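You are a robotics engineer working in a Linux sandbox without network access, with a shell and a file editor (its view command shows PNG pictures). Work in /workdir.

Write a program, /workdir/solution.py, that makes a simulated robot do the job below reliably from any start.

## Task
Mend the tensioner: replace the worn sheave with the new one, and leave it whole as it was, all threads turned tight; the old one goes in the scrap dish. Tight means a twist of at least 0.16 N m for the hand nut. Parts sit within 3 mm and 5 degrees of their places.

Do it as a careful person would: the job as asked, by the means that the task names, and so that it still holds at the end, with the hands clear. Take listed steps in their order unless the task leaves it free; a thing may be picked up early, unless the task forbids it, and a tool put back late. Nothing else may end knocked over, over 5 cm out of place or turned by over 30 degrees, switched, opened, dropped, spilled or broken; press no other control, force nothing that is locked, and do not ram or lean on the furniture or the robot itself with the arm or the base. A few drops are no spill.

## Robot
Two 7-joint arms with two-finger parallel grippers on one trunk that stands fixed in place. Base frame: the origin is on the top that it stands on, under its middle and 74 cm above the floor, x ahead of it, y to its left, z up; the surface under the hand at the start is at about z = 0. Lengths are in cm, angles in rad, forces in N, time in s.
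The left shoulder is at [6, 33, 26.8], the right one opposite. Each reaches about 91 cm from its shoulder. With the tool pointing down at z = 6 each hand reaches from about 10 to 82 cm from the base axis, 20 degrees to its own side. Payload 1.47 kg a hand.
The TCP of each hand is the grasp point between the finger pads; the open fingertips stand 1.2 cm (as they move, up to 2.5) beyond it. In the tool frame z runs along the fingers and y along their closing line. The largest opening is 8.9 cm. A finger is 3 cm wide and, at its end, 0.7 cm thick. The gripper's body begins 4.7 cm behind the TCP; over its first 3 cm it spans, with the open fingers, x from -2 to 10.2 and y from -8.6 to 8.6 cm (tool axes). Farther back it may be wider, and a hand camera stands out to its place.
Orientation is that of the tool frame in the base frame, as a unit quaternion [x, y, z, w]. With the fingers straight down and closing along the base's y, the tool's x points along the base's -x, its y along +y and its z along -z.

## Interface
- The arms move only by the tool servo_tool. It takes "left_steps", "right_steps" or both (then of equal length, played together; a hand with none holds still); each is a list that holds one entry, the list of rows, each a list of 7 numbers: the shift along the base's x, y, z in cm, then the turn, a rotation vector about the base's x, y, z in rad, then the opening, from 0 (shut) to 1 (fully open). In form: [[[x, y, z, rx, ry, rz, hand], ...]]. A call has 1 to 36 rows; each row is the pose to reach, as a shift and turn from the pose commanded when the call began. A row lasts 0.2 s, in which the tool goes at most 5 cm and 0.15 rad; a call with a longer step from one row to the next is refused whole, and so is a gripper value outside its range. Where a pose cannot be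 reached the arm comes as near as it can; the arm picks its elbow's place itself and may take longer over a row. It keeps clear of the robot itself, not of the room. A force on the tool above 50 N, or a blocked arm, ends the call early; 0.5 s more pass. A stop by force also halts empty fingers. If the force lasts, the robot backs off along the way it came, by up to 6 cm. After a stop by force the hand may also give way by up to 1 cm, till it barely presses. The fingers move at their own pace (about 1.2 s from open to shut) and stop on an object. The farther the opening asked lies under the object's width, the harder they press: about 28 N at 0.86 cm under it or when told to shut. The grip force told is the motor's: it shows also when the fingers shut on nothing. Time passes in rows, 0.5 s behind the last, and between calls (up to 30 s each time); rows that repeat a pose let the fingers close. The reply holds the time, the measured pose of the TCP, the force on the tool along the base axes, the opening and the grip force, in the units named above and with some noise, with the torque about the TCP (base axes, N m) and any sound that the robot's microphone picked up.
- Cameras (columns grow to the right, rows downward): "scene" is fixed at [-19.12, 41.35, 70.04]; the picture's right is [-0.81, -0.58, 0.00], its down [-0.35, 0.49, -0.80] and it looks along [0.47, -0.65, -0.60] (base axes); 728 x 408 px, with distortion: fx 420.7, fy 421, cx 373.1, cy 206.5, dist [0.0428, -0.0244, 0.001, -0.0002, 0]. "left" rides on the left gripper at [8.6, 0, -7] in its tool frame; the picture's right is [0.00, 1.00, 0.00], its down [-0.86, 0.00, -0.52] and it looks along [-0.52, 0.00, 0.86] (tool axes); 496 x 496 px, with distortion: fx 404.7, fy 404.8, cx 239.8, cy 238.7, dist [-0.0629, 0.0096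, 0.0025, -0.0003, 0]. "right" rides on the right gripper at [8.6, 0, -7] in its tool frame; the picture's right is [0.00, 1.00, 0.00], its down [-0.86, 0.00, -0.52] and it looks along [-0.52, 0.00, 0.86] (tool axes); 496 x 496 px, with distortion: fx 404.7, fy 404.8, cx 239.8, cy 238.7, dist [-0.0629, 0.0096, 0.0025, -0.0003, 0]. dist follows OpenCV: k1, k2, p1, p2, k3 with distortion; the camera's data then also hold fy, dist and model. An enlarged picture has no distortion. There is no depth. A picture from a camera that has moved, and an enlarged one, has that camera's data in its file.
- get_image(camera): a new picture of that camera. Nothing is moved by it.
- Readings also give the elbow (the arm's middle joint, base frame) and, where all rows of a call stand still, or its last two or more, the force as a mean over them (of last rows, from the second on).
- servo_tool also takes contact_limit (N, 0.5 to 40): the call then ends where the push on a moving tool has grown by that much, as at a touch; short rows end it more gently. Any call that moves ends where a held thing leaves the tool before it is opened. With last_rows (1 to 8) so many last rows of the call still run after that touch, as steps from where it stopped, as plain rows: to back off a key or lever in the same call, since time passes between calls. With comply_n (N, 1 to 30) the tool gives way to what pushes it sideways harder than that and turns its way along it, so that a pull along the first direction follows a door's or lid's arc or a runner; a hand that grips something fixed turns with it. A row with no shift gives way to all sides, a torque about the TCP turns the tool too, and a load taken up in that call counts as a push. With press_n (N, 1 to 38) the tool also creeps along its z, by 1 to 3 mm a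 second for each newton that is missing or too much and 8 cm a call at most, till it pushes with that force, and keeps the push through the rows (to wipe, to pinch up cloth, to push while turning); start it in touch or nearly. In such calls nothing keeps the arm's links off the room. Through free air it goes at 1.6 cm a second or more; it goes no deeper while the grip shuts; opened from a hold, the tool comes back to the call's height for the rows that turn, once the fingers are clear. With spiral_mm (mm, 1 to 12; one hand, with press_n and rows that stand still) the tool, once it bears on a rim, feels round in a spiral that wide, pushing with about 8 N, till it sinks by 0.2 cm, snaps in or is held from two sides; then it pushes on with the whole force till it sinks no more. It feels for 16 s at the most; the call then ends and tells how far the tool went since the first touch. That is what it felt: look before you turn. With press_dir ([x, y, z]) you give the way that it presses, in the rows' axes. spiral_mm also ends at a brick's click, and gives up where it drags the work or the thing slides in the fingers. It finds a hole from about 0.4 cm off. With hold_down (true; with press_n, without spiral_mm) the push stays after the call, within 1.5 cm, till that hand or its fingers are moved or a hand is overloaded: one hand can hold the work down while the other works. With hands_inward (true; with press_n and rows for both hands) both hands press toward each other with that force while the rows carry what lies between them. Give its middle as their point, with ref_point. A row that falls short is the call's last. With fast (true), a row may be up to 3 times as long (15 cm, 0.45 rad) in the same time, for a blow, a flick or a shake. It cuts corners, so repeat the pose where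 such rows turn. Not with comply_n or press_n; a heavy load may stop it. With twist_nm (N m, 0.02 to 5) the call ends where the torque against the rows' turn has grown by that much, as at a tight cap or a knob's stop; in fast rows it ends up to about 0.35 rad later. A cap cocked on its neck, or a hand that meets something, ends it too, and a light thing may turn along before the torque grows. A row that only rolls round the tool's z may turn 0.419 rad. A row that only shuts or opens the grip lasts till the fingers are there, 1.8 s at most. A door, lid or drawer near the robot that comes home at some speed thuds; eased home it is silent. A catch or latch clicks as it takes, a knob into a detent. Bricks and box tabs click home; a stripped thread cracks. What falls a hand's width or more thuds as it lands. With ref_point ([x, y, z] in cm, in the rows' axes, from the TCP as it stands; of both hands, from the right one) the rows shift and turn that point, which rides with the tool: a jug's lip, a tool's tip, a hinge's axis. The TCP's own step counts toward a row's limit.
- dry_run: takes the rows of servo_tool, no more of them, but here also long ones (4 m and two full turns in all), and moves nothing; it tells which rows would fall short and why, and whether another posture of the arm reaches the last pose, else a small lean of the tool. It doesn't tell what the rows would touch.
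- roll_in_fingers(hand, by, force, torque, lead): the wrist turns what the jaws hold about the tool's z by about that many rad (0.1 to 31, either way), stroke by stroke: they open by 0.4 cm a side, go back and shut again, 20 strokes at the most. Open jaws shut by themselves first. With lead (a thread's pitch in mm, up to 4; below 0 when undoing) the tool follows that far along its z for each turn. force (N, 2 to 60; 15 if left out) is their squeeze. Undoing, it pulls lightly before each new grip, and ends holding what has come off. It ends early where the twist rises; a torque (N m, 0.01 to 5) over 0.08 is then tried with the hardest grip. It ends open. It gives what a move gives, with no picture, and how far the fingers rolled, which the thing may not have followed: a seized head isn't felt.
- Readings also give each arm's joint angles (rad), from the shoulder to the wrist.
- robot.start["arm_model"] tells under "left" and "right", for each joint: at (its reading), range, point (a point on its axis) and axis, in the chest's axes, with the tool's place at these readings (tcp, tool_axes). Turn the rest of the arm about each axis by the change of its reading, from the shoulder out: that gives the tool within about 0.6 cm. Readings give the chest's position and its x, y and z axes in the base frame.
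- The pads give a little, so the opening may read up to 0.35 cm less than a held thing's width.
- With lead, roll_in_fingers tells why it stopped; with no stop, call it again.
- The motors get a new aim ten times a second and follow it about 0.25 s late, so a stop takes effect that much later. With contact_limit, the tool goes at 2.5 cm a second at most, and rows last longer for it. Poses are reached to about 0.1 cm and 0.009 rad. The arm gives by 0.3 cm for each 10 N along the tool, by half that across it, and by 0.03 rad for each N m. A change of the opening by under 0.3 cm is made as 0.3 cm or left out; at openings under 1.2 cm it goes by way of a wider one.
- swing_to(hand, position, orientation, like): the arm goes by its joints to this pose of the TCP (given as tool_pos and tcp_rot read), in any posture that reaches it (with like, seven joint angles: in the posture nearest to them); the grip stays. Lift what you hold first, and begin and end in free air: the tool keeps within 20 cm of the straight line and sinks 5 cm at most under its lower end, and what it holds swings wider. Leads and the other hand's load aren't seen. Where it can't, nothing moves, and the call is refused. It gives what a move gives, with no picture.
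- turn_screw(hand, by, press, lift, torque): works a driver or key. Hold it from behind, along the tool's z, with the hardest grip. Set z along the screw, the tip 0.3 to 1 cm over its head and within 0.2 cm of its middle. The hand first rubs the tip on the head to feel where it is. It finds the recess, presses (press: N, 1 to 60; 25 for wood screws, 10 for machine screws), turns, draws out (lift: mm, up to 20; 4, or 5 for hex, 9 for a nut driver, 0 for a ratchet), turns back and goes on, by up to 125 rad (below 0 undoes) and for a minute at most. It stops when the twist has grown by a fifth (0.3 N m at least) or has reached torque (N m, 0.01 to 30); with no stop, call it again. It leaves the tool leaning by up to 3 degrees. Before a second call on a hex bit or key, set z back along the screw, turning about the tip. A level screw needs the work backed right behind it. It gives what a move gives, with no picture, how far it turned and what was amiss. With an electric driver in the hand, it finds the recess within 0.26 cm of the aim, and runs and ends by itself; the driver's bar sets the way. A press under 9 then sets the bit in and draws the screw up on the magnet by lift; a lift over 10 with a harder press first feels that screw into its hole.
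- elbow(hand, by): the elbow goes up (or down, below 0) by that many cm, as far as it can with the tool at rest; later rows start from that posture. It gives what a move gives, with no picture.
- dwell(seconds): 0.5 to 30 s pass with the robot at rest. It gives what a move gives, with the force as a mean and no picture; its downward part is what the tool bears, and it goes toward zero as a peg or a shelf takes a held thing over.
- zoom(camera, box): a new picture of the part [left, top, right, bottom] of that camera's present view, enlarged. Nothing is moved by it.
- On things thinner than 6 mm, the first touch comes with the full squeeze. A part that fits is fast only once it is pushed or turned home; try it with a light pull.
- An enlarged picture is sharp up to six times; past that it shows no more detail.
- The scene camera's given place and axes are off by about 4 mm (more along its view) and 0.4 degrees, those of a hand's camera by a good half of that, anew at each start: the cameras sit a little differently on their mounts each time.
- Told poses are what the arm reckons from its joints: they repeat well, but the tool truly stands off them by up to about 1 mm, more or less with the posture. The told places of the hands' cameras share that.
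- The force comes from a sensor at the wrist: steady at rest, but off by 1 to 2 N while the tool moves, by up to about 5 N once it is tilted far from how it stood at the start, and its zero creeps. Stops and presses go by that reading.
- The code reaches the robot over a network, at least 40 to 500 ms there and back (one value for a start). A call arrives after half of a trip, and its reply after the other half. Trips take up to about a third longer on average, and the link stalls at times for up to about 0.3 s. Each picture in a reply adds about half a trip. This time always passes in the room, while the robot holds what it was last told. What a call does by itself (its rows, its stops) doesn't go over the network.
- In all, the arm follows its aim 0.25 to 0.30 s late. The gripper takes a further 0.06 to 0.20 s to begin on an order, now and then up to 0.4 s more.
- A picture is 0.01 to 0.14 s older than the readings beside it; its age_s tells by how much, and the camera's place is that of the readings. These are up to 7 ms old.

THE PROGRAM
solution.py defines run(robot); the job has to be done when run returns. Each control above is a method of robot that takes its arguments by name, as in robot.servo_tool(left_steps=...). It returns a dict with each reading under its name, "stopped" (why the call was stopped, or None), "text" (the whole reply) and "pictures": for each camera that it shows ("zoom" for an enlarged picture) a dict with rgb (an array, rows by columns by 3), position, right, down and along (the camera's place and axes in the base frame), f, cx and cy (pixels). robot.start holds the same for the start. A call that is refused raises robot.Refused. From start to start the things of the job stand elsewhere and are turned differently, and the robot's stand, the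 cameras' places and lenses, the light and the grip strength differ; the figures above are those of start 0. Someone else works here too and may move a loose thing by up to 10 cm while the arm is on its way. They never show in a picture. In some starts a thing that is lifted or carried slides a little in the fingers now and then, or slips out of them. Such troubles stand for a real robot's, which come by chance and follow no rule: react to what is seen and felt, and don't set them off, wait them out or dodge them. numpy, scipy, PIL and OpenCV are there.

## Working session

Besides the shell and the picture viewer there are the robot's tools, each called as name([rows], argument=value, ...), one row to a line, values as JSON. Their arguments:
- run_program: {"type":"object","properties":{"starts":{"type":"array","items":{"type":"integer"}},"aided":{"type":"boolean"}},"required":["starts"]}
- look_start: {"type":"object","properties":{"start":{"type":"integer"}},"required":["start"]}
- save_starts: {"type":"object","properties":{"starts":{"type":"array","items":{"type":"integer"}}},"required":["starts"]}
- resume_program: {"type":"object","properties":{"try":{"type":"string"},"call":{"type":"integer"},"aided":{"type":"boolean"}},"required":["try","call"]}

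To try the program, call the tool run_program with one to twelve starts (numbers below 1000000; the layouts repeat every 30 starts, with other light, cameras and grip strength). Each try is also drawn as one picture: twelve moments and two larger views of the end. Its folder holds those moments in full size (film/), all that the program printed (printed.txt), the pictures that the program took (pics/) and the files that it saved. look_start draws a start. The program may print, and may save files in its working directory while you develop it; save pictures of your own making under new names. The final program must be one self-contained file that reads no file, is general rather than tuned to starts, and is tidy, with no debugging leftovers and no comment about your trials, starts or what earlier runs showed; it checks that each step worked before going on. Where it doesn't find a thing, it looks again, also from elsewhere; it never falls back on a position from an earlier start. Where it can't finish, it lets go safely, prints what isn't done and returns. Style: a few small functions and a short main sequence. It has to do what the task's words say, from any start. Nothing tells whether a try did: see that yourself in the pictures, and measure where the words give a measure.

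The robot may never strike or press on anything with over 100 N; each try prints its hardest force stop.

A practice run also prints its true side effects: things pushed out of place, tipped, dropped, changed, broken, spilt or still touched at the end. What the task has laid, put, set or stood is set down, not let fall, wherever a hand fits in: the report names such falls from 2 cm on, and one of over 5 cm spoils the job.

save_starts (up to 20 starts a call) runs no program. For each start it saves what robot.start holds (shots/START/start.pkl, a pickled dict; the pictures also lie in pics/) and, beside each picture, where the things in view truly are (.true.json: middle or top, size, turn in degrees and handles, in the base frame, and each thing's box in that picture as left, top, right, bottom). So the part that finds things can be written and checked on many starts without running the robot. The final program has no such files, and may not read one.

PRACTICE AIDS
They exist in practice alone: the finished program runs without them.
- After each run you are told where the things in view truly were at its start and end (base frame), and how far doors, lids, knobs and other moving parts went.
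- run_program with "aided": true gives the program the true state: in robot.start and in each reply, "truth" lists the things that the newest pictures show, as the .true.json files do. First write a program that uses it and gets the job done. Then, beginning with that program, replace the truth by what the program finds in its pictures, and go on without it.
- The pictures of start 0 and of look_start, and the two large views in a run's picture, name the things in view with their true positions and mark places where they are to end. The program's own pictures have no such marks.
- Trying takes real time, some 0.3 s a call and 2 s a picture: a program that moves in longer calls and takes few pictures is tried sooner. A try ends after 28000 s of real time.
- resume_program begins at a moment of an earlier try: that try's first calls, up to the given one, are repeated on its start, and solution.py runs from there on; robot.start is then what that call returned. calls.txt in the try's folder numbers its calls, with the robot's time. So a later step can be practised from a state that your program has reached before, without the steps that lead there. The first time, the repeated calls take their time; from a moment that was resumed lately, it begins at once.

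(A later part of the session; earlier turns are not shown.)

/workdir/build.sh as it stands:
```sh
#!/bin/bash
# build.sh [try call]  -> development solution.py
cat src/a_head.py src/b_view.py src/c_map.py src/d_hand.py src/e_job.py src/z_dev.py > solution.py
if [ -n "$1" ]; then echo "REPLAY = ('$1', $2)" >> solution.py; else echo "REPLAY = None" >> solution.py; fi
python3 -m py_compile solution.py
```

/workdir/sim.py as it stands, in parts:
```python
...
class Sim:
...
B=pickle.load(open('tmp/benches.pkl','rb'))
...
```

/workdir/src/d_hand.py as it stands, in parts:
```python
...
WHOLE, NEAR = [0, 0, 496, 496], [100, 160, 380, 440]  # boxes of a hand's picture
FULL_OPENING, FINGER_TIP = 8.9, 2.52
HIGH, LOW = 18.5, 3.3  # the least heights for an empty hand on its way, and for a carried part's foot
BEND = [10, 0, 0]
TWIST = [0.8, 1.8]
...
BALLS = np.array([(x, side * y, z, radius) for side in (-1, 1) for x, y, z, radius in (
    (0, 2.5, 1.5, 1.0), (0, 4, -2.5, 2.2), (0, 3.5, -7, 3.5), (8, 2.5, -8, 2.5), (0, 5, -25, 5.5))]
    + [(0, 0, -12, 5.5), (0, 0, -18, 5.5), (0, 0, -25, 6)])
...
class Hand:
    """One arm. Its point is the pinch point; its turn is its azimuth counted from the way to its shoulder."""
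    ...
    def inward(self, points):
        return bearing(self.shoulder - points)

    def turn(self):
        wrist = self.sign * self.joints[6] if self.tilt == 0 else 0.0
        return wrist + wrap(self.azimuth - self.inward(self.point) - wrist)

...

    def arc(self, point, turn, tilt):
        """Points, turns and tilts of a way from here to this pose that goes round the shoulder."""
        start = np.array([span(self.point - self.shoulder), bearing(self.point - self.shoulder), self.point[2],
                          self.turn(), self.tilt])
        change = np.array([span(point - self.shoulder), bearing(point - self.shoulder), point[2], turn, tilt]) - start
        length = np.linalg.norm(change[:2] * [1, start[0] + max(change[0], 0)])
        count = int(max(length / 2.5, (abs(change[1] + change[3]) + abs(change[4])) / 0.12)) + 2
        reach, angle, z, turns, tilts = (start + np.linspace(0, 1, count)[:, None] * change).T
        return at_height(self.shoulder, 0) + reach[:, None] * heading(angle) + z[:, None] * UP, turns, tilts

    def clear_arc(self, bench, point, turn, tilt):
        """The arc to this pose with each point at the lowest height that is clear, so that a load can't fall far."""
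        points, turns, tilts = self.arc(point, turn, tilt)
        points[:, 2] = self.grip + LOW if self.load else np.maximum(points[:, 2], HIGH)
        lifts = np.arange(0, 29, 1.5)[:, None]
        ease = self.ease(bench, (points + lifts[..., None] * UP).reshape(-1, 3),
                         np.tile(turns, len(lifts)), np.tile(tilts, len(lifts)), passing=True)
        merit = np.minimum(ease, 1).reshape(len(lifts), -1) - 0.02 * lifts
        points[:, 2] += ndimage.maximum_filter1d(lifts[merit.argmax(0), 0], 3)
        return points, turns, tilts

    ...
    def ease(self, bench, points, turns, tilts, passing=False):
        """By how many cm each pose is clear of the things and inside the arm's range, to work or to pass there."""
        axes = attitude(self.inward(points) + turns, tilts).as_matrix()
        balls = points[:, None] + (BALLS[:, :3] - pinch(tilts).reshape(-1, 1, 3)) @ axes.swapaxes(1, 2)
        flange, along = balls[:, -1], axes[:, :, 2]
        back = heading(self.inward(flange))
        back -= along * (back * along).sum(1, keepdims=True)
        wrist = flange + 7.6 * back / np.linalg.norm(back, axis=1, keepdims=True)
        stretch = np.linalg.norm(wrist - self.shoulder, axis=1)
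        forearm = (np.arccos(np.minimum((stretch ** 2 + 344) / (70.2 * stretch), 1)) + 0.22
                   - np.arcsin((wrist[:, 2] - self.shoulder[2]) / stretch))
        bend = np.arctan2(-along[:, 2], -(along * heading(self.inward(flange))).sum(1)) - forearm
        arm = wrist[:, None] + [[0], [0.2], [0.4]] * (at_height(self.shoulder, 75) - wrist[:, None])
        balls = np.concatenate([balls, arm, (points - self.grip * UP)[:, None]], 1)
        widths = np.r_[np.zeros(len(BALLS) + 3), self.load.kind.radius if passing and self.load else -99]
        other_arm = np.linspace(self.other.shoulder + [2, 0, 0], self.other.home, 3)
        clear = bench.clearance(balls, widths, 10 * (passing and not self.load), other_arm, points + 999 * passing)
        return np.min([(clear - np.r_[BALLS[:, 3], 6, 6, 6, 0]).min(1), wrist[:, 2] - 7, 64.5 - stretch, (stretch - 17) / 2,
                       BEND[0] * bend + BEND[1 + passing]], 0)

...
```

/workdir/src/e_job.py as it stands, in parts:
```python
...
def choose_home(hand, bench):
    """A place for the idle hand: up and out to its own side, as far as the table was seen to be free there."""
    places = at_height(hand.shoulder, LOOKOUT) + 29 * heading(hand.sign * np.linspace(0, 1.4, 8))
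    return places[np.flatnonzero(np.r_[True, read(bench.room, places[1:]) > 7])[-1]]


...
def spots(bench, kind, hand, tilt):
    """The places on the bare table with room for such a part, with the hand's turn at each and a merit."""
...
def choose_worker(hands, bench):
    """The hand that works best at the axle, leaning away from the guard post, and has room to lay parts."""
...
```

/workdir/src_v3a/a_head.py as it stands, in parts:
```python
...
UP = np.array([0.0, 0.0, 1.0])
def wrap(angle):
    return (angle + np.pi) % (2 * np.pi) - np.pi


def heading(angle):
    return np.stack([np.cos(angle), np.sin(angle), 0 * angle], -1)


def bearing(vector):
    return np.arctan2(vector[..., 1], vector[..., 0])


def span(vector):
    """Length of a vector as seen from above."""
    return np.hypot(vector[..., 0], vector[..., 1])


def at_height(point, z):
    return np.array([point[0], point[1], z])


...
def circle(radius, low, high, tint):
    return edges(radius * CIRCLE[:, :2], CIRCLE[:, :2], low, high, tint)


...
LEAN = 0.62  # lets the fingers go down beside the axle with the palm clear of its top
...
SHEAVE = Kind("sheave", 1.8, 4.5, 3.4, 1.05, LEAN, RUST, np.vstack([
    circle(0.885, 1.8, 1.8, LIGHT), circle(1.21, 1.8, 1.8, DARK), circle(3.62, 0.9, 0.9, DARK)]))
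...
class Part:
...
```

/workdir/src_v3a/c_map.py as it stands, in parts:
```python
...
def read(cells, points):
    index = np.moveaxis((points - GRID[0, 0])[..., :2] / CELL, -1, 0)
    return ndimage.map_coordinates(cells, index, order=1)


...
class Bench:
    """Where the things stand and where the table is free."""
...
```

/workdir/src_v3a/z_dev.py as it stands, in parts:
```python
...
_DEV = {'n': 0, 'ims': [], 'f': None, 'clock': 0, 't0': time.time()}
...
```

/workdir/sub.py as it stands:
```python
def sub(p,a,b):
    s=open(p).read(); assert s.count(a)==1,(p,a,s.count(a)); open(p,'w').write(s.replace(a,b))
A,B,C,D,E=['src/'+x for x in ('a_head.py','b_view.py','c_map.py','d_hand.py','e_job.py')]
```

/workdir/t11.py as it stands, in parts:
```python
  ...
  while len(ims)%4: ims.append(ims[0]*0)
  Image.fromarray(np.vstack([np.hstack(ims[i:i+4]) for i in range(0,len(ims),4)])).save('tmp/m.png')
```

```bash
cd /workdir && cat > tmp/ed.py <<'EOF'
from sub import *
s=open(D).read()
i=s.index('    def arc(self'); j=s.index('    def clear_arc')
s=s[:i]+'''    def arc(self, point, turn, tilt):
        """Points, turns and tilts of a way from here to this pose on which the wrist goes round the shoulder."""
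        ends, tilts = np.array([self.point, point]) - self.shoulder, np.array([self.tilt, tilt])
        outwards = bearing(ends) + [self.turn(), turn]
        wrists = ends - TOOL_LENGTH * np.sin(tilts)[:, None] * heading(outwards)
        first, last = np.transpose([span(wrists), bearing(wrists), ends[:, 2], outwards, tilts])
        count = int(np.max(np.abs(last - first) * [0.4, 22, 0, 8, 8])) + 2
        reach, angle, z, outwards, tilts = np.linspace(first, last, count).T
        points = reach[:, None] * heading(angle) + z[:, None] * UP + TOOL_LENGTH * np.sin(tilts)[:, None] * heading(outwards)
        return self.shoulder + points, outwards - bearing(points), tilts

'''+s[j:]
open(D,'w').write(s)
sub(D,'FULL_OPENING, FINGER_TIP = 8.9, 2.52','FULL_OPENING, FINGER_TIP, TOOL_LENGTH = 8.9, 2.52, 27.5')
sub(D,'''        bend = np.arctan2(-along[:, 2], -(along * heading(self.inward(flange))).sum(1)) - forearm
''','''        inward = self.inward(flange)
        bend = (np.arctan2(-along[:, 2], -(along * heading(inward)).sum(1)) - forearm
                + np.abs((along * heading(inward + np.pi / 2)).sum(1)))
''')
EOF
PYTHONPATH=. python3 tmp/ed.py; ./build.sh; cat > t13.py <<'EOF'
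import sys; sys.argv=['x']
exec(open('sim.py').read().split("if __name__")[0])
_DEV['f']=open('/dev/null','w')
for n in (20,0,1,11,14,23,13,5,15,22,8,7,28,6,29,3):
    b=Bench.__new__(Bench); b.__dict__.update(copy.deepcopy(B[n])); R=Sim(0)
    hands=[Hand(R,'left'),Hand(R,'right')]; hands[0].other,hands[1].other=hands[::-1]
    for h in hands: h.home=choose_home(h,b)
    print(n,b.axle.round(),'dish',b.dish.round(),'spare',b.spare.round(),'post',round(b.post,2))
    for h in hands:
        turns=wrap(b.post+np.pi+np.linspace(-1.5,1.5,16)-h.inward(b.axle)); low=np.tile(at_height(b.axle,6.0),(16,1)); high=low+[0,0,12.5]
        BEND[:]=[0,99,99]; e=np.minimum(h.ease(b,low,turns,LEAN),h.ease(b,high,turns,LEAN))
        BEND[:]=[10,-100,0]; c=h.ease(b,low,turns,LEAN)+100
        if e.max()>-2:
            print('  ',h.side[0],'turn',' '.join(f'{x:5.1f}' for x in turns)); print('     ease',' '.join(f'{x:5.1f}' for x in e)); print('     bend',' '.join(f'{x:5.1f}' for x in c))
EOF
python3 t13.py
```

```text
20 [23. -5.  0.] dish [ 24. -40.   0.] spare [26.  8.  0.] post -0.06
   l turn  -0.4  -0.2  -0.0   0.2   0.4   0.6   0.8   1.0   1.2   1.4   1.6   1.8   2.0   2.2   2.4   2.6
     ease   0.1   1.0   1.8   1.3  -1.1  -2.2  -1.5  -1.7  -2.5  -2.8  -2.0  -1.9  -1.9  -1.7  -1.6  -2.0
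     bend   1.1  -1.5  -3.7  -1.6   1.0   3.7   6.3   8.7  10.8  12.6  14.0  15.1  15.8  16.3  16.5  16.4
   r turn  -2.6  -2.4  -2.2  -2.0  -1.8  -1.6  -1.4  -1.2  -1.0  -0.8  -0.6  -0.4  -0.2   0.0   0.2   0.4
     ease   0.1   1.0   1.8   1.1  -1.1  -2.2  -1.5  -1.7  -2.1  -1.5  -1.1  -2.0  -2.5  -2.6  -2.4  -1.9
     bend  15.1  15.3  15.2  14.9  14.4  13.6  12.5  11.1   9.3   7.2   4.7   1.7  -1.4  -3.6  -0.8   2.3
0 [ 28. -15.   0.] dish [ 29. -50.   0.] spare [14.  5.  0.] post -0.03
   l turn  -0.4  -0.2   0.0   0.2   0.4   0.6   0.8   1.0   1.2   1.4   1.6   1.8   2.0   2.2   2.4   2.6
     ease   0.1   1.0   1.8   2.1   2.5   3.0   0.6  -2.4  -4.9  -6.5  -6.8  -6.5  -6.2  -6.9  -6.0  -4.0
     bend   1.5  -0.7  -2.4  -0.5   1.8   4.3   6.9   9.3  11.6  13.6  15.3  16.7  17.7  18.5  18.9  19.1
   r turn  -2.2  -2.0  -1.8  -1.6  -1.4  -1.2  -1.0  -0.8  -0.6  -0.4  -0.2  -0.0   0.2   0.4   0.6   0.8
     ease   0.1   1.0   1.8   2.1   2.5   1.4  -0.1  -1.6  -2.9  -4.4  -5.5  -5.9  -5.4  -4.6  -3.1  -1.8
     bend  14.9  14.7  14.4  13.8  13.1  12.0  10.7   9.0   7.0   4.4   1.0  -2.2   0.5   4.0   6.7   8.8
1 [ 28. -15.   0.] dish [ 28. -50.   0.] spare [24. 26.  0.] post 0.01
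   l turn  -0.3  -0.1   0.1   0.3   0.5   0.7   0.9   1.1   1.3   1.5   1.7   1.9   2.1   2.3   2.5   2.7
     ease   0.1   1.0   1.8   2.1   2.5   3.0  -0.0  -2.9  -5.3  -6.7  -6.7  -6.5  -6.5  -6.8  -5.7  -3.5
     bend   1.1  -1.2  -2.0  -0.0   2.3   4.8   7.4   9.8  12.0  14.0  15.6  16.9  17.9  18.6  19.0  19.1
   r turn  -2.2  -2.0  -1.8  -1.6  -1.4  -1.2  -1.0  -0.8  -0.6  -0.4  -0.2   0.0   0.2   0.4   0.6   0.8
     ease   0.1   1.0   1.8   2.1   2.5   1.1  -0.5  -1.9  -3.2  -4.7  -5.7  -6.0  -5.5  -4.4  -2.9  -1.5
     bend  14.9  14.7  14.3  13.7  12.9  11.8  10.4   8.7   6.5   3.8   0.3  -2.1   1.3   4.6   7.1   9.1
11 [23. -5.  0.] dish [ 24. -40.   0.] spare [16.  8.  0.] post 0.01
   l turn  -0.3  -0.1   0.1   0.3   0.5   0.7   0.9   1.1   1.3   1.5   1.7   1.9   2.1   2.3   2.5   2.7
     ease   0.1   1.0   1.8   0.4  -1.7  -2.0  -1.8  -1.4  -2.8  -2.5  -2.1  -2.0  -1.6  -1.7  -1.9  -1.8
     bend   0.2  -2.3  -3.2  -0.8   1.9   4.6   7.1   9.4  11.4  13.1  14.4  15.4  16.0  16.4  16.5  16.4
   r turn  -2.5  -2.3  -2.1  -1.9  -1.7  -1.5  -1.3  -1.1  -0.9  -0.7  -0.5  -0.3  -0.1   0.1   0.3   0.5
     ease   0.1   1.0   1.8   0.4  -1.7  -2.0  -1.8  -1.4  -2.2  -0.9  -1.5  -2.2  -2.6  -2.6  -2.3  -1.6
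     bend  15.2  15.3  15.2  14.8  14.2  13.3  12.1  10.5   8.7   6.4   3.7   0.7  -2.4  -2.8   0.2   3.3
14 [23. -6.  0.] dish [ 24. -41.   0.] spare [32. 32.  0.] post 0.05
   l turn  -0.3  -0.1   0.1   0.3   0.5   0.7   0.9   1.1   1.3   1.5   1.7   1.9   2.1   2.3   2.5   2.7
     ease   0.1   1.0   1.8  -0.2  -1.9  -1.6  -1.7  -1.9  -2.9  -1.9  -2.2  -2.4  -1.9  -2.0  -2.4  -2.1
     bend  -0.3  -2.7  -2.7  -0.3   2.4   5.1   7.6   9.8  11.8  13.4  14.7  15.6  16.2  16.5  16.6  16.4
   r turn  -2.5  -2.3  -2.1  -1.9  -1.7  -1.5  -1.3  -1.1  -0.9  -0.7  -0.5  -0.3  -0.1   0.1   0.3   0.5
     ease   0.1   1.0   1.8  -0.2  -1.9  -1.6  -1.7  -1.7  -1.9  -0.8  -1.9  -2.5  -2.8  -2.8  -2.4  -1.6
     bend  15.2  15.2  15.1  14.7  14.0  13.1  11.8  10.2   8.3   6.0   3.2   0.1  -2.9  -2.1   1.0   4.1
23 [ 23. -10.   0.] dish [ 24. -45.   0.] spare [29.  8.  0.] post -0.03
   l turn  -0.3  -0.1   0.1   0.3   0.5   0.7   0.9   1.1   1.3   1.5   1.7   1.9   2.1   2.3   2.5   2.7
     ease   0.1   1.0   1.8   0.1  -0.5  -0.0  -0.9  -2.2  -1.9  -3.7  -5.6  -6.3  -5.7  -5.9  -6.3  -5.9
     bend   0.3  -2.0  -2.7  -0.5   2.0   4.6   7.2   9.5  11.6  13.4  14.8  15.9  16.7  17.2  17.4  17.3
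   r turn  -2.5  -2.3  -2.1  -1.9  -1.7  -1.5  -1.3  -1.1  -0.9  -0.7  -0.5  -0.3  -0.1   0.1   0.3   0.5
     ease   0.1   1.0   1.8   0.1  -0.5  -0.0   0.1  -0.5  -1.2  -2.6  -3.7  -5.1  -5.6  -5.4  -4.7  -3.3
     bend  14.8  14.9  14.8  14.5  14.0  13.3  12.3  11.0   9.4   7.4   5.0   1.8  -1.7  -0.5   3.0   6.0
13 [ 28. -10.   0.] dish [ 29. -45.   0.] spare [36. 20.  0.] post -0.0
   l turn  -0.4  -0.2  -0.0   0.2   0.4   0.6   0.8   1.0   1.2   1.4   1.6   1.8   2.0   2.2   2.4   2.6
     ease   0.1   1.0   1.8   2.1   2.5   3.0   3.0   2.1  -0.5  -2.4  -3.3  -2.8  -2.9  -3.2  -3.0  -1.7
     bend   1.3  -1.1  -3.1  -1.1   1.3   3.8   6.4   8.8  11.1  13.0  14.6  15.9  16.8  17.4  17.8  17.8
   r turn  -2.3  -2.1  -1.9  -1.7  -1.5  -1.3  -1.1  -0.9  -0.7  -0.5  -0.3  -0.1   0.1   0.3   0.5   0.7
     ease   0.1   1.0   1.8   2.1   2.5   3.0   2.0   0.5  -0.8  -1.9  -2.7  -3.0  -3.0  -2.7  -2.0  -0.9
     bend  15.2  15.1  14.7  14.1  13.3  12.1  10.6   8.8   6.6   3.9   0.8  -2.3  -2.5   0.6   3.7   6.4
5 [55.  2.  0.] dish [20.  1.  0.] spare [62. 14.  0.] post -1.61
   l turn  -2.5  -2.3  -2.1  -1.9  -1.7  -1.5  -1.3  -1.1  -0.9  -0.7  -0.5  -0.3  -0.1   0.1   0.3   0.5
     ease  -2.5  -0.6   1.7   2.1   2.5   3.0   3.5   4.0   4.0   3.5   3.0   2.5   2.1   1.8   1.0   0.1
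     bend  22.0  20.7  19.8  18.6  17.2  15.6  13.6  11.4   9.0   6.5   4.0   1.6  -0.5  -1.3   0.7   3.0
   r turn   2.6   2.8   3.0  -3.1  -2.9  -2.7  -2.5  -2.3  -2.1  -1.9  -1.7  -1.5  -1.3  -1.1  -0.9  -0.7
     ease  -4.7  -6.1  -6.9  -7.2  -6.8  -5.9  -4.5  -2.6  -0.2   2.4   3.0   2.5   2.1   1.8   1.0   0.1
     bend  22.7  22.2  21.5  20.8  21.6  22.3  22.8  22.6  20.6  19.2  17.6  15.9  13.8  11.5   9.1   6.6
15 [55.  2.  0.] dish [20.  1.  0.] spare [75. 15.  0.] post -1.58
   l turn  -2.5  -2.3  -2.1  -1.9  -1.7  -1.5  -1.3  -1.1  -0.9  -0.7  -0.5  -0.3  -0.1   0.1   0.3   0.5
     ease  -2.3  -0.4   1.8   2.1   2.5   3.0   3.5   4.0   4.0   3.5   3.0   2.5   2.1   1.8   1.0   0.1
     bend  21.7  20.6  19.6  18.5  17.0  15.3  13.3  11.1   8.7   6.2   3.7   1.3  -0.7  -1.0   1.0   3.3
   r turn   2.6   2.8   3.0  -3.1  -2.9  -2.7  -2.5  -2.3  -2.1  -1.9  -1.7  -1.5  -1.3  -1.1  -0.9  -0.7
     ease  -4.9  -6.2  -7.0  -7.1  -6.7  -5.8  -4.3  -2.3   0.1   2.8   3.0   2.5   2.1   1.8   1.0   0.1
     bend  22.7  22.1  21.4  20.9  21.7  22.4  22.9  22.1  20.4  19.0  17.4  15.6  13.5  11.2   8.7   6.2
22 [55.  2.  0.] dish [20.  1.  0.] spare [72. 16.  0.] post -1.58
   l turn  -2.5  -2.3  -2.1  -1.9  -1.7  -1.5  -1.3  -1.1  -0.9  -0.7  -0.5  -0.3  -0.1   0.1   0.3   0.5
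     ease  -2.2  -0.3   1.8   2.1   2.5   3.0   3.5   4.0   4.0   3.5   3.0   2.5   2.1   1.8   1.0   0.1
     bend  21.7  20.6  19.6  18.4  17.0  15.3  13.3  11.0   8.6   6.1   3.6   1.3  -0.8  -1.0   1.0   3.3
   r turn   2.6   2.8   3.0  -3.1  -2.9  -2.7  -2.5  -2.3  -2.1  -1.9  -1.7  -1.5  -1.3  -1.1  -0.9  -0.7
     ease  -5.0  -6.2  -7.0  -7.1  -6.7  -5.7  -4.2  -2.2   0.1   2.9   3.0   2.5   2.1   1.8   1.0   0.1
     bend  22.7  22.1  21.4  20.9  21.7  22.4  22.9  22.1  20.4  19.0  17.4  15.5  13.4  11.1   8.7   6.2
8 [ 23. -15.   0.] dish [ 24. -50.   0.] spare [16.  0.  0.] post 0.03
   l turn  -0.2  -0.0   0.2   0.4   0.6   0.8   1.0   1.2   1.4   1.6   1.8   2.0   2.2   2.4   2.6   2.8
     ease   0.1   0.9   0.5   0.3   0.2  -0.2  -1.1  -4.0  -6.9  -9.2 -10.3 -10.4 -13.5 -15.6 -14.5 -15.3
     bend  -0.4  -2.4  -1.2   1.1   3.6   6.1   8.6  10.9  12.9  14.7  16.1  17.1  17.9  18.4  18.5  18.4
   r turn  -2.3  -2.1  -1.9  -1.7  -1.5  -1.3  -1.1  -0.9  -0.7  -0.5  -0.3  -0.1   0.1   0.3   0.5   0.7
     ease   0.1   1.0   1.8   2.1   1.9   0.5  -1.1  -2.6  -4.7  -6.0  -6.1  -6.4  -6.4  -6.0  -6.0  -4.0
     bend  14.6  14.7  14.5  14.2  13.8  13.1  12.4  11.5  10.7  10.5  10.4   4.1   5.1  11.6  10.4  10.9
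7 [ 28. -20.   0.] dish [ 29. -55.   0.] spare [29.  2.  0.] post 0.05
   l turn  -0.3  -0.1   0.1   0.3   0.5   0.7   0.9   1.1   1.3   1.5   1.7   1.9   2.1   2.3   2.5   2.7
     ease   0.1   1.0   1.8   2.1   0.8  -2.3  -5.3  -8.0  -9.6  -9.7  -9.6  -9.4  -9.9  -8.6  -6.2  -3.3
     bend   0.8  -1.2  -0.8   1.3   3.7   6.2   8.7  11.1  13.3  15.3  17.0  18.3  19.5  20.4  21.2  22.3
   r turn  -2.0  -1.8  -1.6  -1.4  -1.2  -1.0  -0.8  -0.6  -0.4  -0.2   0.0   0.2   0.4   0.6   0.8   1.0
     ease   0.1   1.0   1.8   1.6   0.0  -1.5  -3.0  -5.3  -6.0  -6.0  -6.1  -6.0  -6.0  -5.3  -2.8  -1.3
     bend  14.6  14.4  13.9  13.3  12.6  11.6  10.5   9.4   8.2   7.5   3.3   8.3   8.4   9.5  10.7  11.7
28 [ 23. -10.   0.] dish [ 24. -45.   0.] spare [18.  9.  0.] post -0.0
   l turn  -0.3  -0.1   0.1   0.3   0.5   0.7   0.9   1.1   1.3   1.5   1.7   1.9   2.1   2.3   2.5   2.7
     ease   0.1   1.0   1.8  -0.1  -0.4  -0.1  -1.1  -2.3  -2.1  -4.0  -5.8  -6.3  -5.8  -5.8  -6.3  -5.7
     bend   0.0  -2.3  -2.5  -0.2   2.4   5.0   7.5   9.8  11.9  13.6  15.0  16.1  16.8  17.2  17.4  17.3
   r turn  -2.4  -2.2  -2.0  -1.8  -1.6  -1.4  -1.2  -1.0  -0.8  -0.6  -0.4  -0.2  -0.0   0.2   0.4   0.6
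     ease   0.1   1.0   1.8  -0.1  -0.4  -0.1   0.2  -0.5  -1.4  -2.7  -4.0  -5.2  -5.9  -5.6  -4.6  -3.2
     bend  14.8  14.9  14.8  14.5  13.9  13.1  12.1  10.8   9.2   7.2   4.6   1.3  -2.1  -0.0   3.5   6.3
6 [ 23. -10.   0.] dish [ 24. -46.   0.] spare [26. 15.  0.] post 0.09
   l turn  -0.2  -0.0   0.2   0.4   0.6   0.8   1.0   1.2   1.4   1.6   1.8   2.0   2.2   2.4   2.6   2.8
     ease   0.1   1.0   0.8  -0.3   0.4  -0.2  -1.9  -2.0  -3.2  -5.4  -6.6  -6.4  -6.4  -6.5  -6.6  -5.3
     bend  -1.1  -3.1  -1.4   1.0   3.6   6.2   8.6  10.9  12.8  14.4  15.6  16.5  17.1  17.4  17.5  17.2
   r turn  -2.3  -2.1  -1.9  -1.7  -1.5  -1.3  -1.1  -0.9  -0.7  -0.5  -0.3  -0.1   0.1   0.3   0.5   0.7
     ease   0.1   1.0   0.8  -0.3   0.4   0.1  -0.2  -0.8  -2.3  -3.5  -4.7  -5.8  -5.9  -5.2  -3.9  -2.7
     bend  14.9  14.8  14.6  14.2  13.6  12.7  11.6  10.1   8.4   6.2   3.4  -0.2  -1.4   2.1   5.3   7.7
29 [ 23. -25.   0.] dish [ 24. -60.   0.] spare [24.  0.  0.] post -0.02
   r turn  -2.0  -1.8  -1.6  -1.4  -1.2  -1.0  -0.8  -0.6  -0.4  -0.2   0.0   0.2   0.4   0.6   0.8   1.0
     ease   0.1   1.0   0.3  -1.1  -2.5  -3.9  -5.4  -6.9  -7.8  -7.2  -7.0  -7.5  -7.6  -6.3  -4.8  -3.3
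     bend  14.8  14.8  14.9  15.0  15.4  16.4  20.0  25.7  25.0   9.8   2.0  15.1  27.6  25.2  17.9  15.9
3 [ 38. -19.   0.] dish [ 64. -44.   0.] spare [11.  6.  0.] post 0.75
   l turn   0.3   0.5   0.7   0.9   1.1   1.3   1.5   1.7   1.9   2.1   2.3   2.5   2.7   2.9   3.1  -3.0
     ease   0.1   1.0   1.8  -0.0  -1.1  -3.4  -4.7  -4.7  -4.5  -4.5  -4.8  -4.6  -6.2  -7.2  -7.7  -7.6
     bend   1.3   3.6   6.0   8.5  11.0  13.3  15.5  17.4  19.0  20.5  22.8  22.9  22.4  21.8  21.0  21.3
   r turn  -1.2  -1.0  -0.8  -0.6  -0.4  -0.2   0.0   0.2   0.4   0.6   0.8   1.0   1.2   1.4   1.6   1.8
     ease   0.1   1.0   0.8  -0.4  -1.2  -1.7  -1.8  -1.5  -1.0  -0.0   1.2   2.5   2.1   1.8   1.0   0.1
     bend  10.8   8.9   6.7   4.0   1.1  -1.9  -3.6  -0.9   2.1   4.9   7.4   9.6  11.4  12.8  13.9  14.7
```

```bash
cd /workdir && cat > tmp/ed.py <<'EOF'
from sub import *
sub(D,'''        return np.min([(clear - np.r_[BALLS[:, 3], 6, 6, 6, 0]).min(1), wrist[:, 2] - 7, 64.5 - stretch, (stretch - 17) / 2,
                       BEND[0] * bend + BEND[1 + passing]], 0)''','''        cramp = np.minimum(BEND[0] * bend + BEND[1], (stretch - BEND[3]) / 2)
        return np.min([(clear - np.r_[BALLS[:, 3], 6, 6, 6, 0]).min(1), wrist[:, 2] - 7, 64.5 - stretch, (stretch - 17) / 2,
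                       cramp if passing else np.maximum(cramp, BEND[2] + cramp / 10)], 0)''')
sub(D,'BEND = [10, 0, 0]','BEND = [10, -3, 2, 24]')
EOF
PYTHONPATH=. python3 tmp/ed.py; ./build.sh; export OMP_NUM_THREADS=1 && time N=3 X='TWIST[:]=[0.6,1.8]' python3 sim.py
```

```text
0 ok l turn 0.51 retry 1 short 1 swings 3 elbows 2 j1 3.04 j3 2.13 j5 2.18 j6 -0.53 j7 2.87 flip 0.00 elbow 47 tall 9 pole 7 high 204 rows 2684 bad 3 
     l sheave [ 28. -15.  17.] 0.5 0.62 -> [ 15. -15.   4.] -0.3 0.62 q [ 0.3 -0.1  0.9  2.3 -0.8  0.4  1.2] -> [ 1.4  0.2  0.1  2.4  1.9  0.1 -2.1] pole=7.0
     l -      [ 15. -15.   4.] -0.3 0.62 -> [ 28. -15.   9.] 0.5 0.62 q [ 1.4  0.2  0.1  2.4  2.   0.1 -2.2] -> [ 0.8  0.2  0.4  2.3 -1.3  0.4  1.7] pole=7.0
     l -      [ 28. -15.  10.] 0.5 0.62 -> [ 15. -15.   4.] -0.4 0.62 q [ 1.6  0.1 -0.5  2.3 -1.1  0.3  1.6] -> [ 3.  -0.4 -1.7  2.6 -0.1 -0.1 -0.5] jmax=3.0 short=1.0
1 ok l turn 0.45 retry 0 short 0 swings 5 elbows 1 j1 2.30 j3 1.99 j5 2.06 j6 0.12 j7 2.83 flip 0.00 elbow 38 tall 12 pole 7 high 146 rows 2649 bad 4 
     l spacer [ 28. -15.  16.] 0.5 0.62 -> [ 15. -14.   3.] -0.3 0.62 q [ 1.  -0.   0.2  2.4 -0.9  0.4  1.2] -> [ 2.1  0.2 -0.7  2.4  1.9  0.3 -2.1] pole=7.8
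     l -      [ 15. -13.   3.] -0.3 0.62 -> [ 28. -15.  11.] 0.5 0.62 q [ 2.1  0.3 -0.7  2.4  1.9  0.3 -2.1] -> [ 0.7  0.1  0.4  2.3 -1.2  0.3  1.5] pole=7.9
     l -      [ 28. -15.  12.] 0.5 0.62 -> [ 15. -14.   3.] -0.4 0.62 q [ 1.1  0.1  0.1  2.4 -1.1  0.3  1.5] -> [ 2.2  0.3 -0.8  2.5  1.9  0.4 -2.1] pole=8.5
2 ok r turn -1.54 retry 0 short 0 swings 4 elbows 7 j1 1.65 j3 1.44 j5 1.61 j6 0.33 j7 2.64 flip 0.00 elbow 32 tall 8 pole 14 high 72 rows 2813 bad 0 
3 ok r turn 0.93 retry 0 short 0 swings 2 elbows 1 j1 1.08 j3 0.90 j5 1.53 j6 0.44 j7 2.67 flip 0.00 elbow 47 tall 12 pole 12 high 17 rows 2392 bad 0 
5 ok l turn -0.44 retry 0 short 0 swings 0 elbows 0 j1 1.08 j3 0.55 j5 1.22 j6 0.14 j7 2.49 flip 0.00 elbow 43 tall 12 pole 23 high 0 rows 2129 bad 0 
6 ok r turn -2.04 retry 0 short 0 swings 5 elbows 2 j1 1.68 j3 1.05 j5 1.67 j6 0.39 j7 2.84 flip 0.00 elbow 43 tall 11 pole 11 high 99 rows 2606 bad 0 
7 ok r turn -1.49 retry 0 short 0 swings 3 elbows 8 j1 1.65 j3 2.67 j5 1.61 j6 0.26 j7 2.90 flip 0.00 elbow 38 tall 11 pole 6 high 51 rows 2418 bad 1 
     r -      [ 29. -55.  16.] 1.8 0.62 -> [29.  2.  4.] -1.4 0.62 q [ 0.1 -0.6 -1.2  2.4  0.   1.2 -1.9] -> [-0.5 -0.8  1.8  2.4  0.2  0.6  1.6] pole=6.0
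8 ok r turn -1.48 retry 0 short 0 swings 2 elbows 8 j1 1.61 j3 1.74 j5 1.64 j6 0.18 j7 2.61 flip 0.00 elbow 40 tall 7 pole 10 high 97 rows 2409 bad 0 
9 ok l turn -0.46 retry 0 short 0 swings 0 elbows 0 j1 1.08 j3 0.53 j5 1.26 j6 0.20 j7 2.52 flip 0.00 elbow 34 tall 12 pole 23 high 0 rows 2111 bad 0 
10 ok r turn -1.41 retry 0 short 0 swings 6 elbows 6 j1 1.61 j3 1.24 j5 1.38 j6 0.18 j7 2.69 flip 0.00 elbow 41 tall 6 pole 16 high 102 rows 2932 bad 1 
     r nut    [ 51. -54.   0.] -1.4 0.0 -> [ 28. -20.  17.] -1.4 0.0 q [ 0.2  0.5 -0.7  2.1  0.5  0.7  1. ] -> [ 0.9 -0.8 -0.3  2.8 -0.2  1.1  1.6] tall=6.0
11 ok l turn 0.16 retry 0 short 0 swings 10 elbows 7 j1 3.05 j3 2.70 j5 2.03 j6 -0.41 j7 2.91 flip 0.00 elbow 30 tall 2 pole 1 high 176 rows 3075 bad 7 
     l spacer [23. -5. 16.] 0.2 0.62 -> [  9. -14.   3.] -0.6 0.62 q [ 1.1 -0.4 -0.   2.8 -0.5  0.1  0.6] -> [ 3.  -1.  -1.9  2.5 -1.5  0.3  0.1] jmax=3.0
     l sheave [23. -5. 17.] 0.2 0.62 -> [ -8. -22.   4.] 0.2 0.62 q [ 0.8 -0.5  0.4  2.8  0.3  0.2  0. ] -> [-0.9 -0.4  2.7  2.3 -0.3 -0.2  0.5] pole=1.1
     l -      [ -7. -23.   4.] 0.2 0.62 -> [30. 49. 42.] 0.0 0.0 q [-0.9 -0.4  2.7  2.3 -0.3 -0.2  0.5] -> [ 0.6 -0.8 -0.6  1.8 -0.5  2.   0.6] pole=2.2
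12 ok r turn -1.73 retry 0 short 0 swings 2 elbows 6 j1 1.47 j3 1.18 j5 0.98 j6 0.45 j7 2.70 flip 0.00 elbow 31 tall 9 pole 14 high 22 rows 2520 bad 0 
13 ok l turn 0.50 retry 0 short 0 swings 4 elbows 1 j1 1.29 j3 1.07 j5 1.59 j6 0.24 j7 2.84 flip 0.00 elbow 51 tall 11 pole 11 high 27 rows 2547 bad 0 
14 ok l turn 0.10 retry 0 short 0 swings 6 elbows 4 j1 3.05 j3 2.51 j5 2.09 j6 -0.44 j7 2.92 flip 0.00 elbow 34 tall 7 pole 8 high 122 rows 2603 bad 4 
     l spacer [23. -5. 16.] 0.1 0.62 -> [  9. -12.   3.] -0.7 0.62 q [ 1.1 -0.4 -0.   2.8 -0.4  0.1  0.4] -> [ 3.1 -0.8 -2.   2.5 -1.2  0.1 -0.1] jmax=3.1
     l spacer [  9. -12.   0.] -1.8 0.62 -> [23. -5. 17.] 0.1 0.62 q [ 1.8  0.6 -0.6  2.   0.9  1.2 -2.7] -> [ 1.1 -0.4  0.1  2.8 -0.2  0.1  0.3] pole=8.3
     l sheave [42. 23.  1.] -1.4 0.62 -> [23. -5. 18.] 0.1 0.62 q [ 1.8 -0.6 -1.9  2.6 -0.   0.5 -1.8] -> [ 3.1  1.3 -2.   2.7  1.6  1.1 -0.8] jmax=3.1
15 ok l turn -0.52 retry 0 short 0 swings 0 elbows 0 j1 1.08 j3 0.58 j5 1.37 j6 0.25 j7 2.51 flip 0.00 elbow 41 tall 12 pole 23 high 0 rows 2089 bad 0 
16 ok l turn 0.53 retry 1 short 1 swings 4 elbows 2 j1 3.03 j3 2.23 j5 1.62 j6 -0.30 j7 2.90 flip 0.00 elbow 40 tall 3 pole 12 high 196 rows 2756 bad 3 
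     l sheave [ 28. -10.  17.] 0.5 0.62 -> [ 15. -10.   4.] -0.3 0.62 q [ 0.7 -0.2  0.4  2.5 -0.7  0.4  1.2] -> [ 3.  -0.4 -1.7  2.8  0.3 -0.3 -0.8] jmax=3.0 short=1.0
     r -      [ 11. -62.  42.] 0.0 0.0 -> [57. 21.  4.] -0.6 0.62 q [-1.  -0.6 -0.2  1.9 -0.1  1.8  0.2] -> [ 0.6  0.9  0.4  1.4 -1.2  0.7  1.5] tall=5.2
     r sheave [57. 21.  1.] -0.6 0.62 -> [ 29. -46.   5.] 2.2 0.62 q [ 0.6  1.   0.4  1.4 -1.2  0.7  1.5] -> [-2.4  0.7  1.6  2.6 -0.3  1.1 -2.2] tall=3.3
17 ok r turn -1.37 retry 0 short 0 swings 6 elbows 7 j1 3.05 j3 2.41 j5 1.74 j6 0.30 j7 2.77 flip 0.00 elbow 43 tall 10 pole 11 high 113 rows 3055 bad 2 
     l sheave [35. 23.  1.] -1.8 0.62 -> [15. -8.  4.] -0.8 0.62 q [ 1.9 -0.4 -1.9  2.6  0.1  0.8 -2.2] -> [ 2.7  0.5 -1.6  2.6  1.6  1.  -2.2] jmax=3.0
     l -      [15. -8.  4.] -0.8 0.62 -> [34. 39. 42.] 0.0 0.0 q [ 2.7  0.5 -1.5  2.6  1.6  0.9 -2.2] -> [ 0.3 -0.6 -0.3  1.9 -0.2  1.8  0.2] jmax=3.0
18 ok r turn -1.66 retry 0 short 0 swings 3 elbows 8 j1 1.35 j3 1.85 j5 2.97 j6 -1.61 j7 2.96 flip 0.04 elbow 38 tall 5 pole 9 high 167 rows 2495 bad 5 
     r sheave [ 23. -21.  17.] -1.7 0.62 -> [60.  3.  4.] -1.3 0.62 q [ 1.  -0.7  0.2  2.7 -0.4  1.4  2.3] -> [ 0.7  0.8  0.   1.5 -0.8  1.   1.9] tall=5.9
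     r sheave [24.  2.  1.] -0.2 0.62 -> [ 23. -20.  18.] -1.7 0.62 q [-0.3 -0.8  1.8  2.7  2.3  0.4 -1.4] -> [ 0.3 -0.1  0.9  2.4  2.7 -1.2 -0.6] jmax=3.0 j5=3.0
     r -      [ 23. -20.   9.] -1.7 0.62 -> [23. -8.  3.] -2.2 0.62 q [ 0.4  0.3  1.   2.5  2.4 -1.1 -0.2] -> [ 0.7  0.2  0.6  2.4 -0.5  1.2  2.8] j5=2.8
19 ok l turn -0.43 retry 0 short 0 swings 2 elbows 0 j1 1.47 j3 0.76 j5 1.55 j6 0.21 j7 2.56 flip 0.00 elbow 44 tall 12 pole 10 high 7 rows 2217 bad 0 
20 ok l turn 0.19 retry 0 short 0 swings 6 elbows 3 j1 3.05 j3 2.00 j5 2.10 j6 -0.36 j7 2.78 flip 0.00 elbow 40 tall 6 pole 7 high 184 rows 2679 bad 4 
     l sheave [23. -5. 17.] 0.2 0.62 -> [ 10. -14.   4.] -0.6 0.62 q [ 1.1 -0.5  0.1  2.8 -0.4  0.2  0.6] -> [ 3.  -0.9 -1.9  2.5 -1.4  0.2  0.2] jmax=3.0
     r sheave [48. 15.  1.] -0.8 0.62 -> [ 24. -40.   5.] 2.0 0.62 q [ 0.4  0.8  0.6  1.8 -1.5  0.8  1.9] -> [-0.7 -0.3 -0.2  2.8  0.4  1.1 -2.7] tall=5.9
     l -      [23. -5. 10.] 0.2 0.62 -> [ 10. -14.   4.] -0.6 0.62 q [ 0.4 -0.3  0.7  2.9 -0.5 -0.2  0.7] -> [ 2.6  0.3 -1.2  2.5  1.7  0.6 -2.1] pole=7.9
21 ok l turn 0.13 retry 0 short 0 swings 9 elbows 5 j1 3.05 j3 2.39 j5 1.90 j6 -0.45 j7 2.90 flip 0.00 elbow 31 tall 4 pole 6 high 171 rows 2801 bad 6 
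     l sheave [23. -5. 17.] 0.1 0.62 -> [  9. -16.   4.] -0.7 0.62 q [ 1.  -0.5  0.2  2.8 -0.1  0.2  0.2] -> [ 2.2  0.3 -0.7  2.4  1.5  0.6 -2.1] pole=7.0
     l -      [  9. -16.   4.] -0.7 0.62 -> [30. 49. 42.] 0.0 0.0 q [ 2.2  0.3 -0.7  2.4  1.5  0.6 -2.1] -> [ 0.3 -0.7 -0.5  1.9 -0.3  1.9  0.4] pole=7.8
     l spacer [34.  8.  0.] -1.0 0.62 -> [23. -5. 17.] 0.1 0.62 q [ 2.2 -0.7 -1.9  2.7 -0.4  0.1 -1.2] -> [ 3.1  1.4 -1.9  2.7  1.6  1.1 -0.8] jmax=3.1
22 ok l turn -0.51 retry 0 short 0 swings 0 elbows 0 j1 1.12 j3 0.69 j5 1.36 j6 0.21 j7 2.51 flip 0.00 elbow 41 tall 12 pole 23 high 12 rows 2120 bad 0 
23 FAIL the sheave can't be brought to its place l turn 0.07 retry 11 short 11 swings 4 elbows 0 j1 2.12 j3 2.15 j5 2.23 j6 -0.35 j7 2.75 flip 0.00 elbow 30 tall 8 pole 9 high 115 rows 2429 bad 11 
     l -      [33. 44. 43.] 0.0 0.0 -> [ 40. -45.   4.] 0.2 0.62 q [ 0.4 -0.7 -0.5  1.9 -0.3  1.9  0.4] -> [ 1.2  1.  -0.2  0.5  0.   1.   0.2] short=1.0
     l -      [ 44. -40.  28.] 0.2 0.62 -> [33. 44. 42.] 0.0 0.0 q [ 1.2  1.1 -0.2  0.4  0.   1.1  0.2] -> [ 1.   1.3 -0.2 -0.   0.   1.3  0.2] short=1.0
     l -      [ 49. -35.  30.] 0.2 0.0 -> [33. 44. 42.] 0.0 0.0 q [ 1.   1.3 -0.2 -0.   0.   1.3  0.2] -> [ 1.1  0.9 -0.1  0.6  0.   1.2  0.2] short=1.0
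24 FAIL the spacer can't be brought to its place l turn -0.06 retry 10 short 10 swings 1 elbows 0 j1 2.88 j3 1.67 j5 1.94 j6 -0.24 j7 2.47 flip 0.00 elbow 43 tall 13 pole 4 high 31 rows 1347 bad 2 
     l sheave [ 23. -10.  17.] -0.1 0.62 -> [  0. -15.   4.] -0.9 0.62 q [ 1.  -0.3  0.2  2.7  0.4  0.1 -0.4] -> [ 1.5  0.2  0.   2.4  1.2  0.5 -2.1] pole=5.0
     l -      [ -0. -15.   4.] -0.9 0.62 -> [ 23. -10.   9.] -0.1 0.62 q [ 1.5  0.2  0.   2.4  1.3  0.5 -2.1] -> [ 2.6 -0.1 -1.2  2.7  0.8 -0.2 -0.7] pole=5.0
25 ok l turn -0.52 retry 0 short 0 swings 0 elbows 0 j1 1.08 j3 0.58 j5 1.38 j6 0.23 j7 2.50 flip 0.00 elbow 44 tall 12 pole 12 high 0 rows 2166 bad 0 
26 ok l turn 0.45 retry 0 short 0 swings 2 elbows 3 j1 1.49 j3 0.75 j5 2.03 j6 0.18 j7 2.75 flip 0.00 elbow 47 tall 9 pole 11 high 88 rows 2561 bad 0 
27 ok l turn 0.53 retry 0 short 0 swings 2 elbows 1 j1 1.49 j3 2.13 j5 1.67 j6 0.04 j7 2.84 flip 0.00 elbow 45 tall 12 pole 9 high 69 rows 2527 bad 0 
28 ok r turn -2.04 retry 0 short 0 swings 2 elbows 3 j1 3.04 j3 1.95 j5 1.12 j6 0.12 j7 2.86 flip 0.00 elbow 44 tall 10 pole 13 high 21 rows 2621 bad 1 
     r sheave [17.  9.  1.] 1.0 0.62 -> [ 23. -10.  18.] -2.0 0.62 q [ 3.  -0.6 -1.9  2.6  0.2  0.2 -1.6] -> [ 1.2 -0.2  0.   2.4 -0.4  1.5  2.5] jmax=3.0
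29 ok r turn -1.66 retry 0 short 0 swings 3 elbows 8 j1 1.59 j3 1.20 j5 1.38 j6 0.23 j7 2.79 flip 0.00 elbow 26 tall 9 pole 16 high 56 rows 2576 bad 0 
real	1m18.464s
user	2m3.909s
sys	0m3.699s
```

```bash
cd /workdir && cat > t14.py <<'EOF'
import sys; a=sys.argv[1:]; sys.argv=['x']
exec(open('sim.py').read().split("if __name__")[0])
_DEV['f']=open('/dev/null','w')
ims=[]
for n in map(int,a):
    b=Bench.__new__(Bench); b.__dict__.update(copy.deepcopy(B[n])); R=Sim(0)
    hands=[Hand(R,'left'),Hand(R,'right')]; hands[0].other,hands[1].other=hands[::-1]
    b.loose.append(Part(SHEAVE,b.spare))
    for h in hands: h.home=choose_home(h,b)
    h=choose_worker(hands,b)
    im=np.zeros(b.room.shape+(3,),np.uint8); im[b.room>0]=110; im[b.to_tall==0]=(40,40,40)
    im=cv2.resize(im[::-1,::-1],None,fx=2,fy=2,interpolation=0)
    px=lambda p:(int((90-p[1])*4),int((110-p[0])*4))
    pl,tu,me=spots(b,SHEAVE,h,LEAN)
    for p,m in zip(pl,me):
        v=float(np.clip((m-me.max()+3)/3,0,1)); cv2.circle(im,px(p),2,(int(255*(1-v)),int(255*v),0),-1)
    for p,r,c in((b.axle,4.5,(255,160,0)),(b.dish,9,(255,0,0)),(b.spare,4.5,(255,255,0)),((2,0),2.5,(255,255,255)),((6,33),4,(0,200,255)),((6,-33),4,(0,200,255))): cv2.circle(im,px(p),int(r*4),c,2)
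    cv2.putText(im,f'{n} {h.side} {h.usual_turn:.2f} best {me.max():.2f}',(5,20),0,.6,(255,255,255),1); ims.append(im)
Image.fromarray(np.vstack([np.hstack(ims[i:i+2]) for i in range(0,len(ims),2)])).save('tmp/m.png')
EOF
python3 t14.py 20 0 23 8
```

```text
(no output)
```

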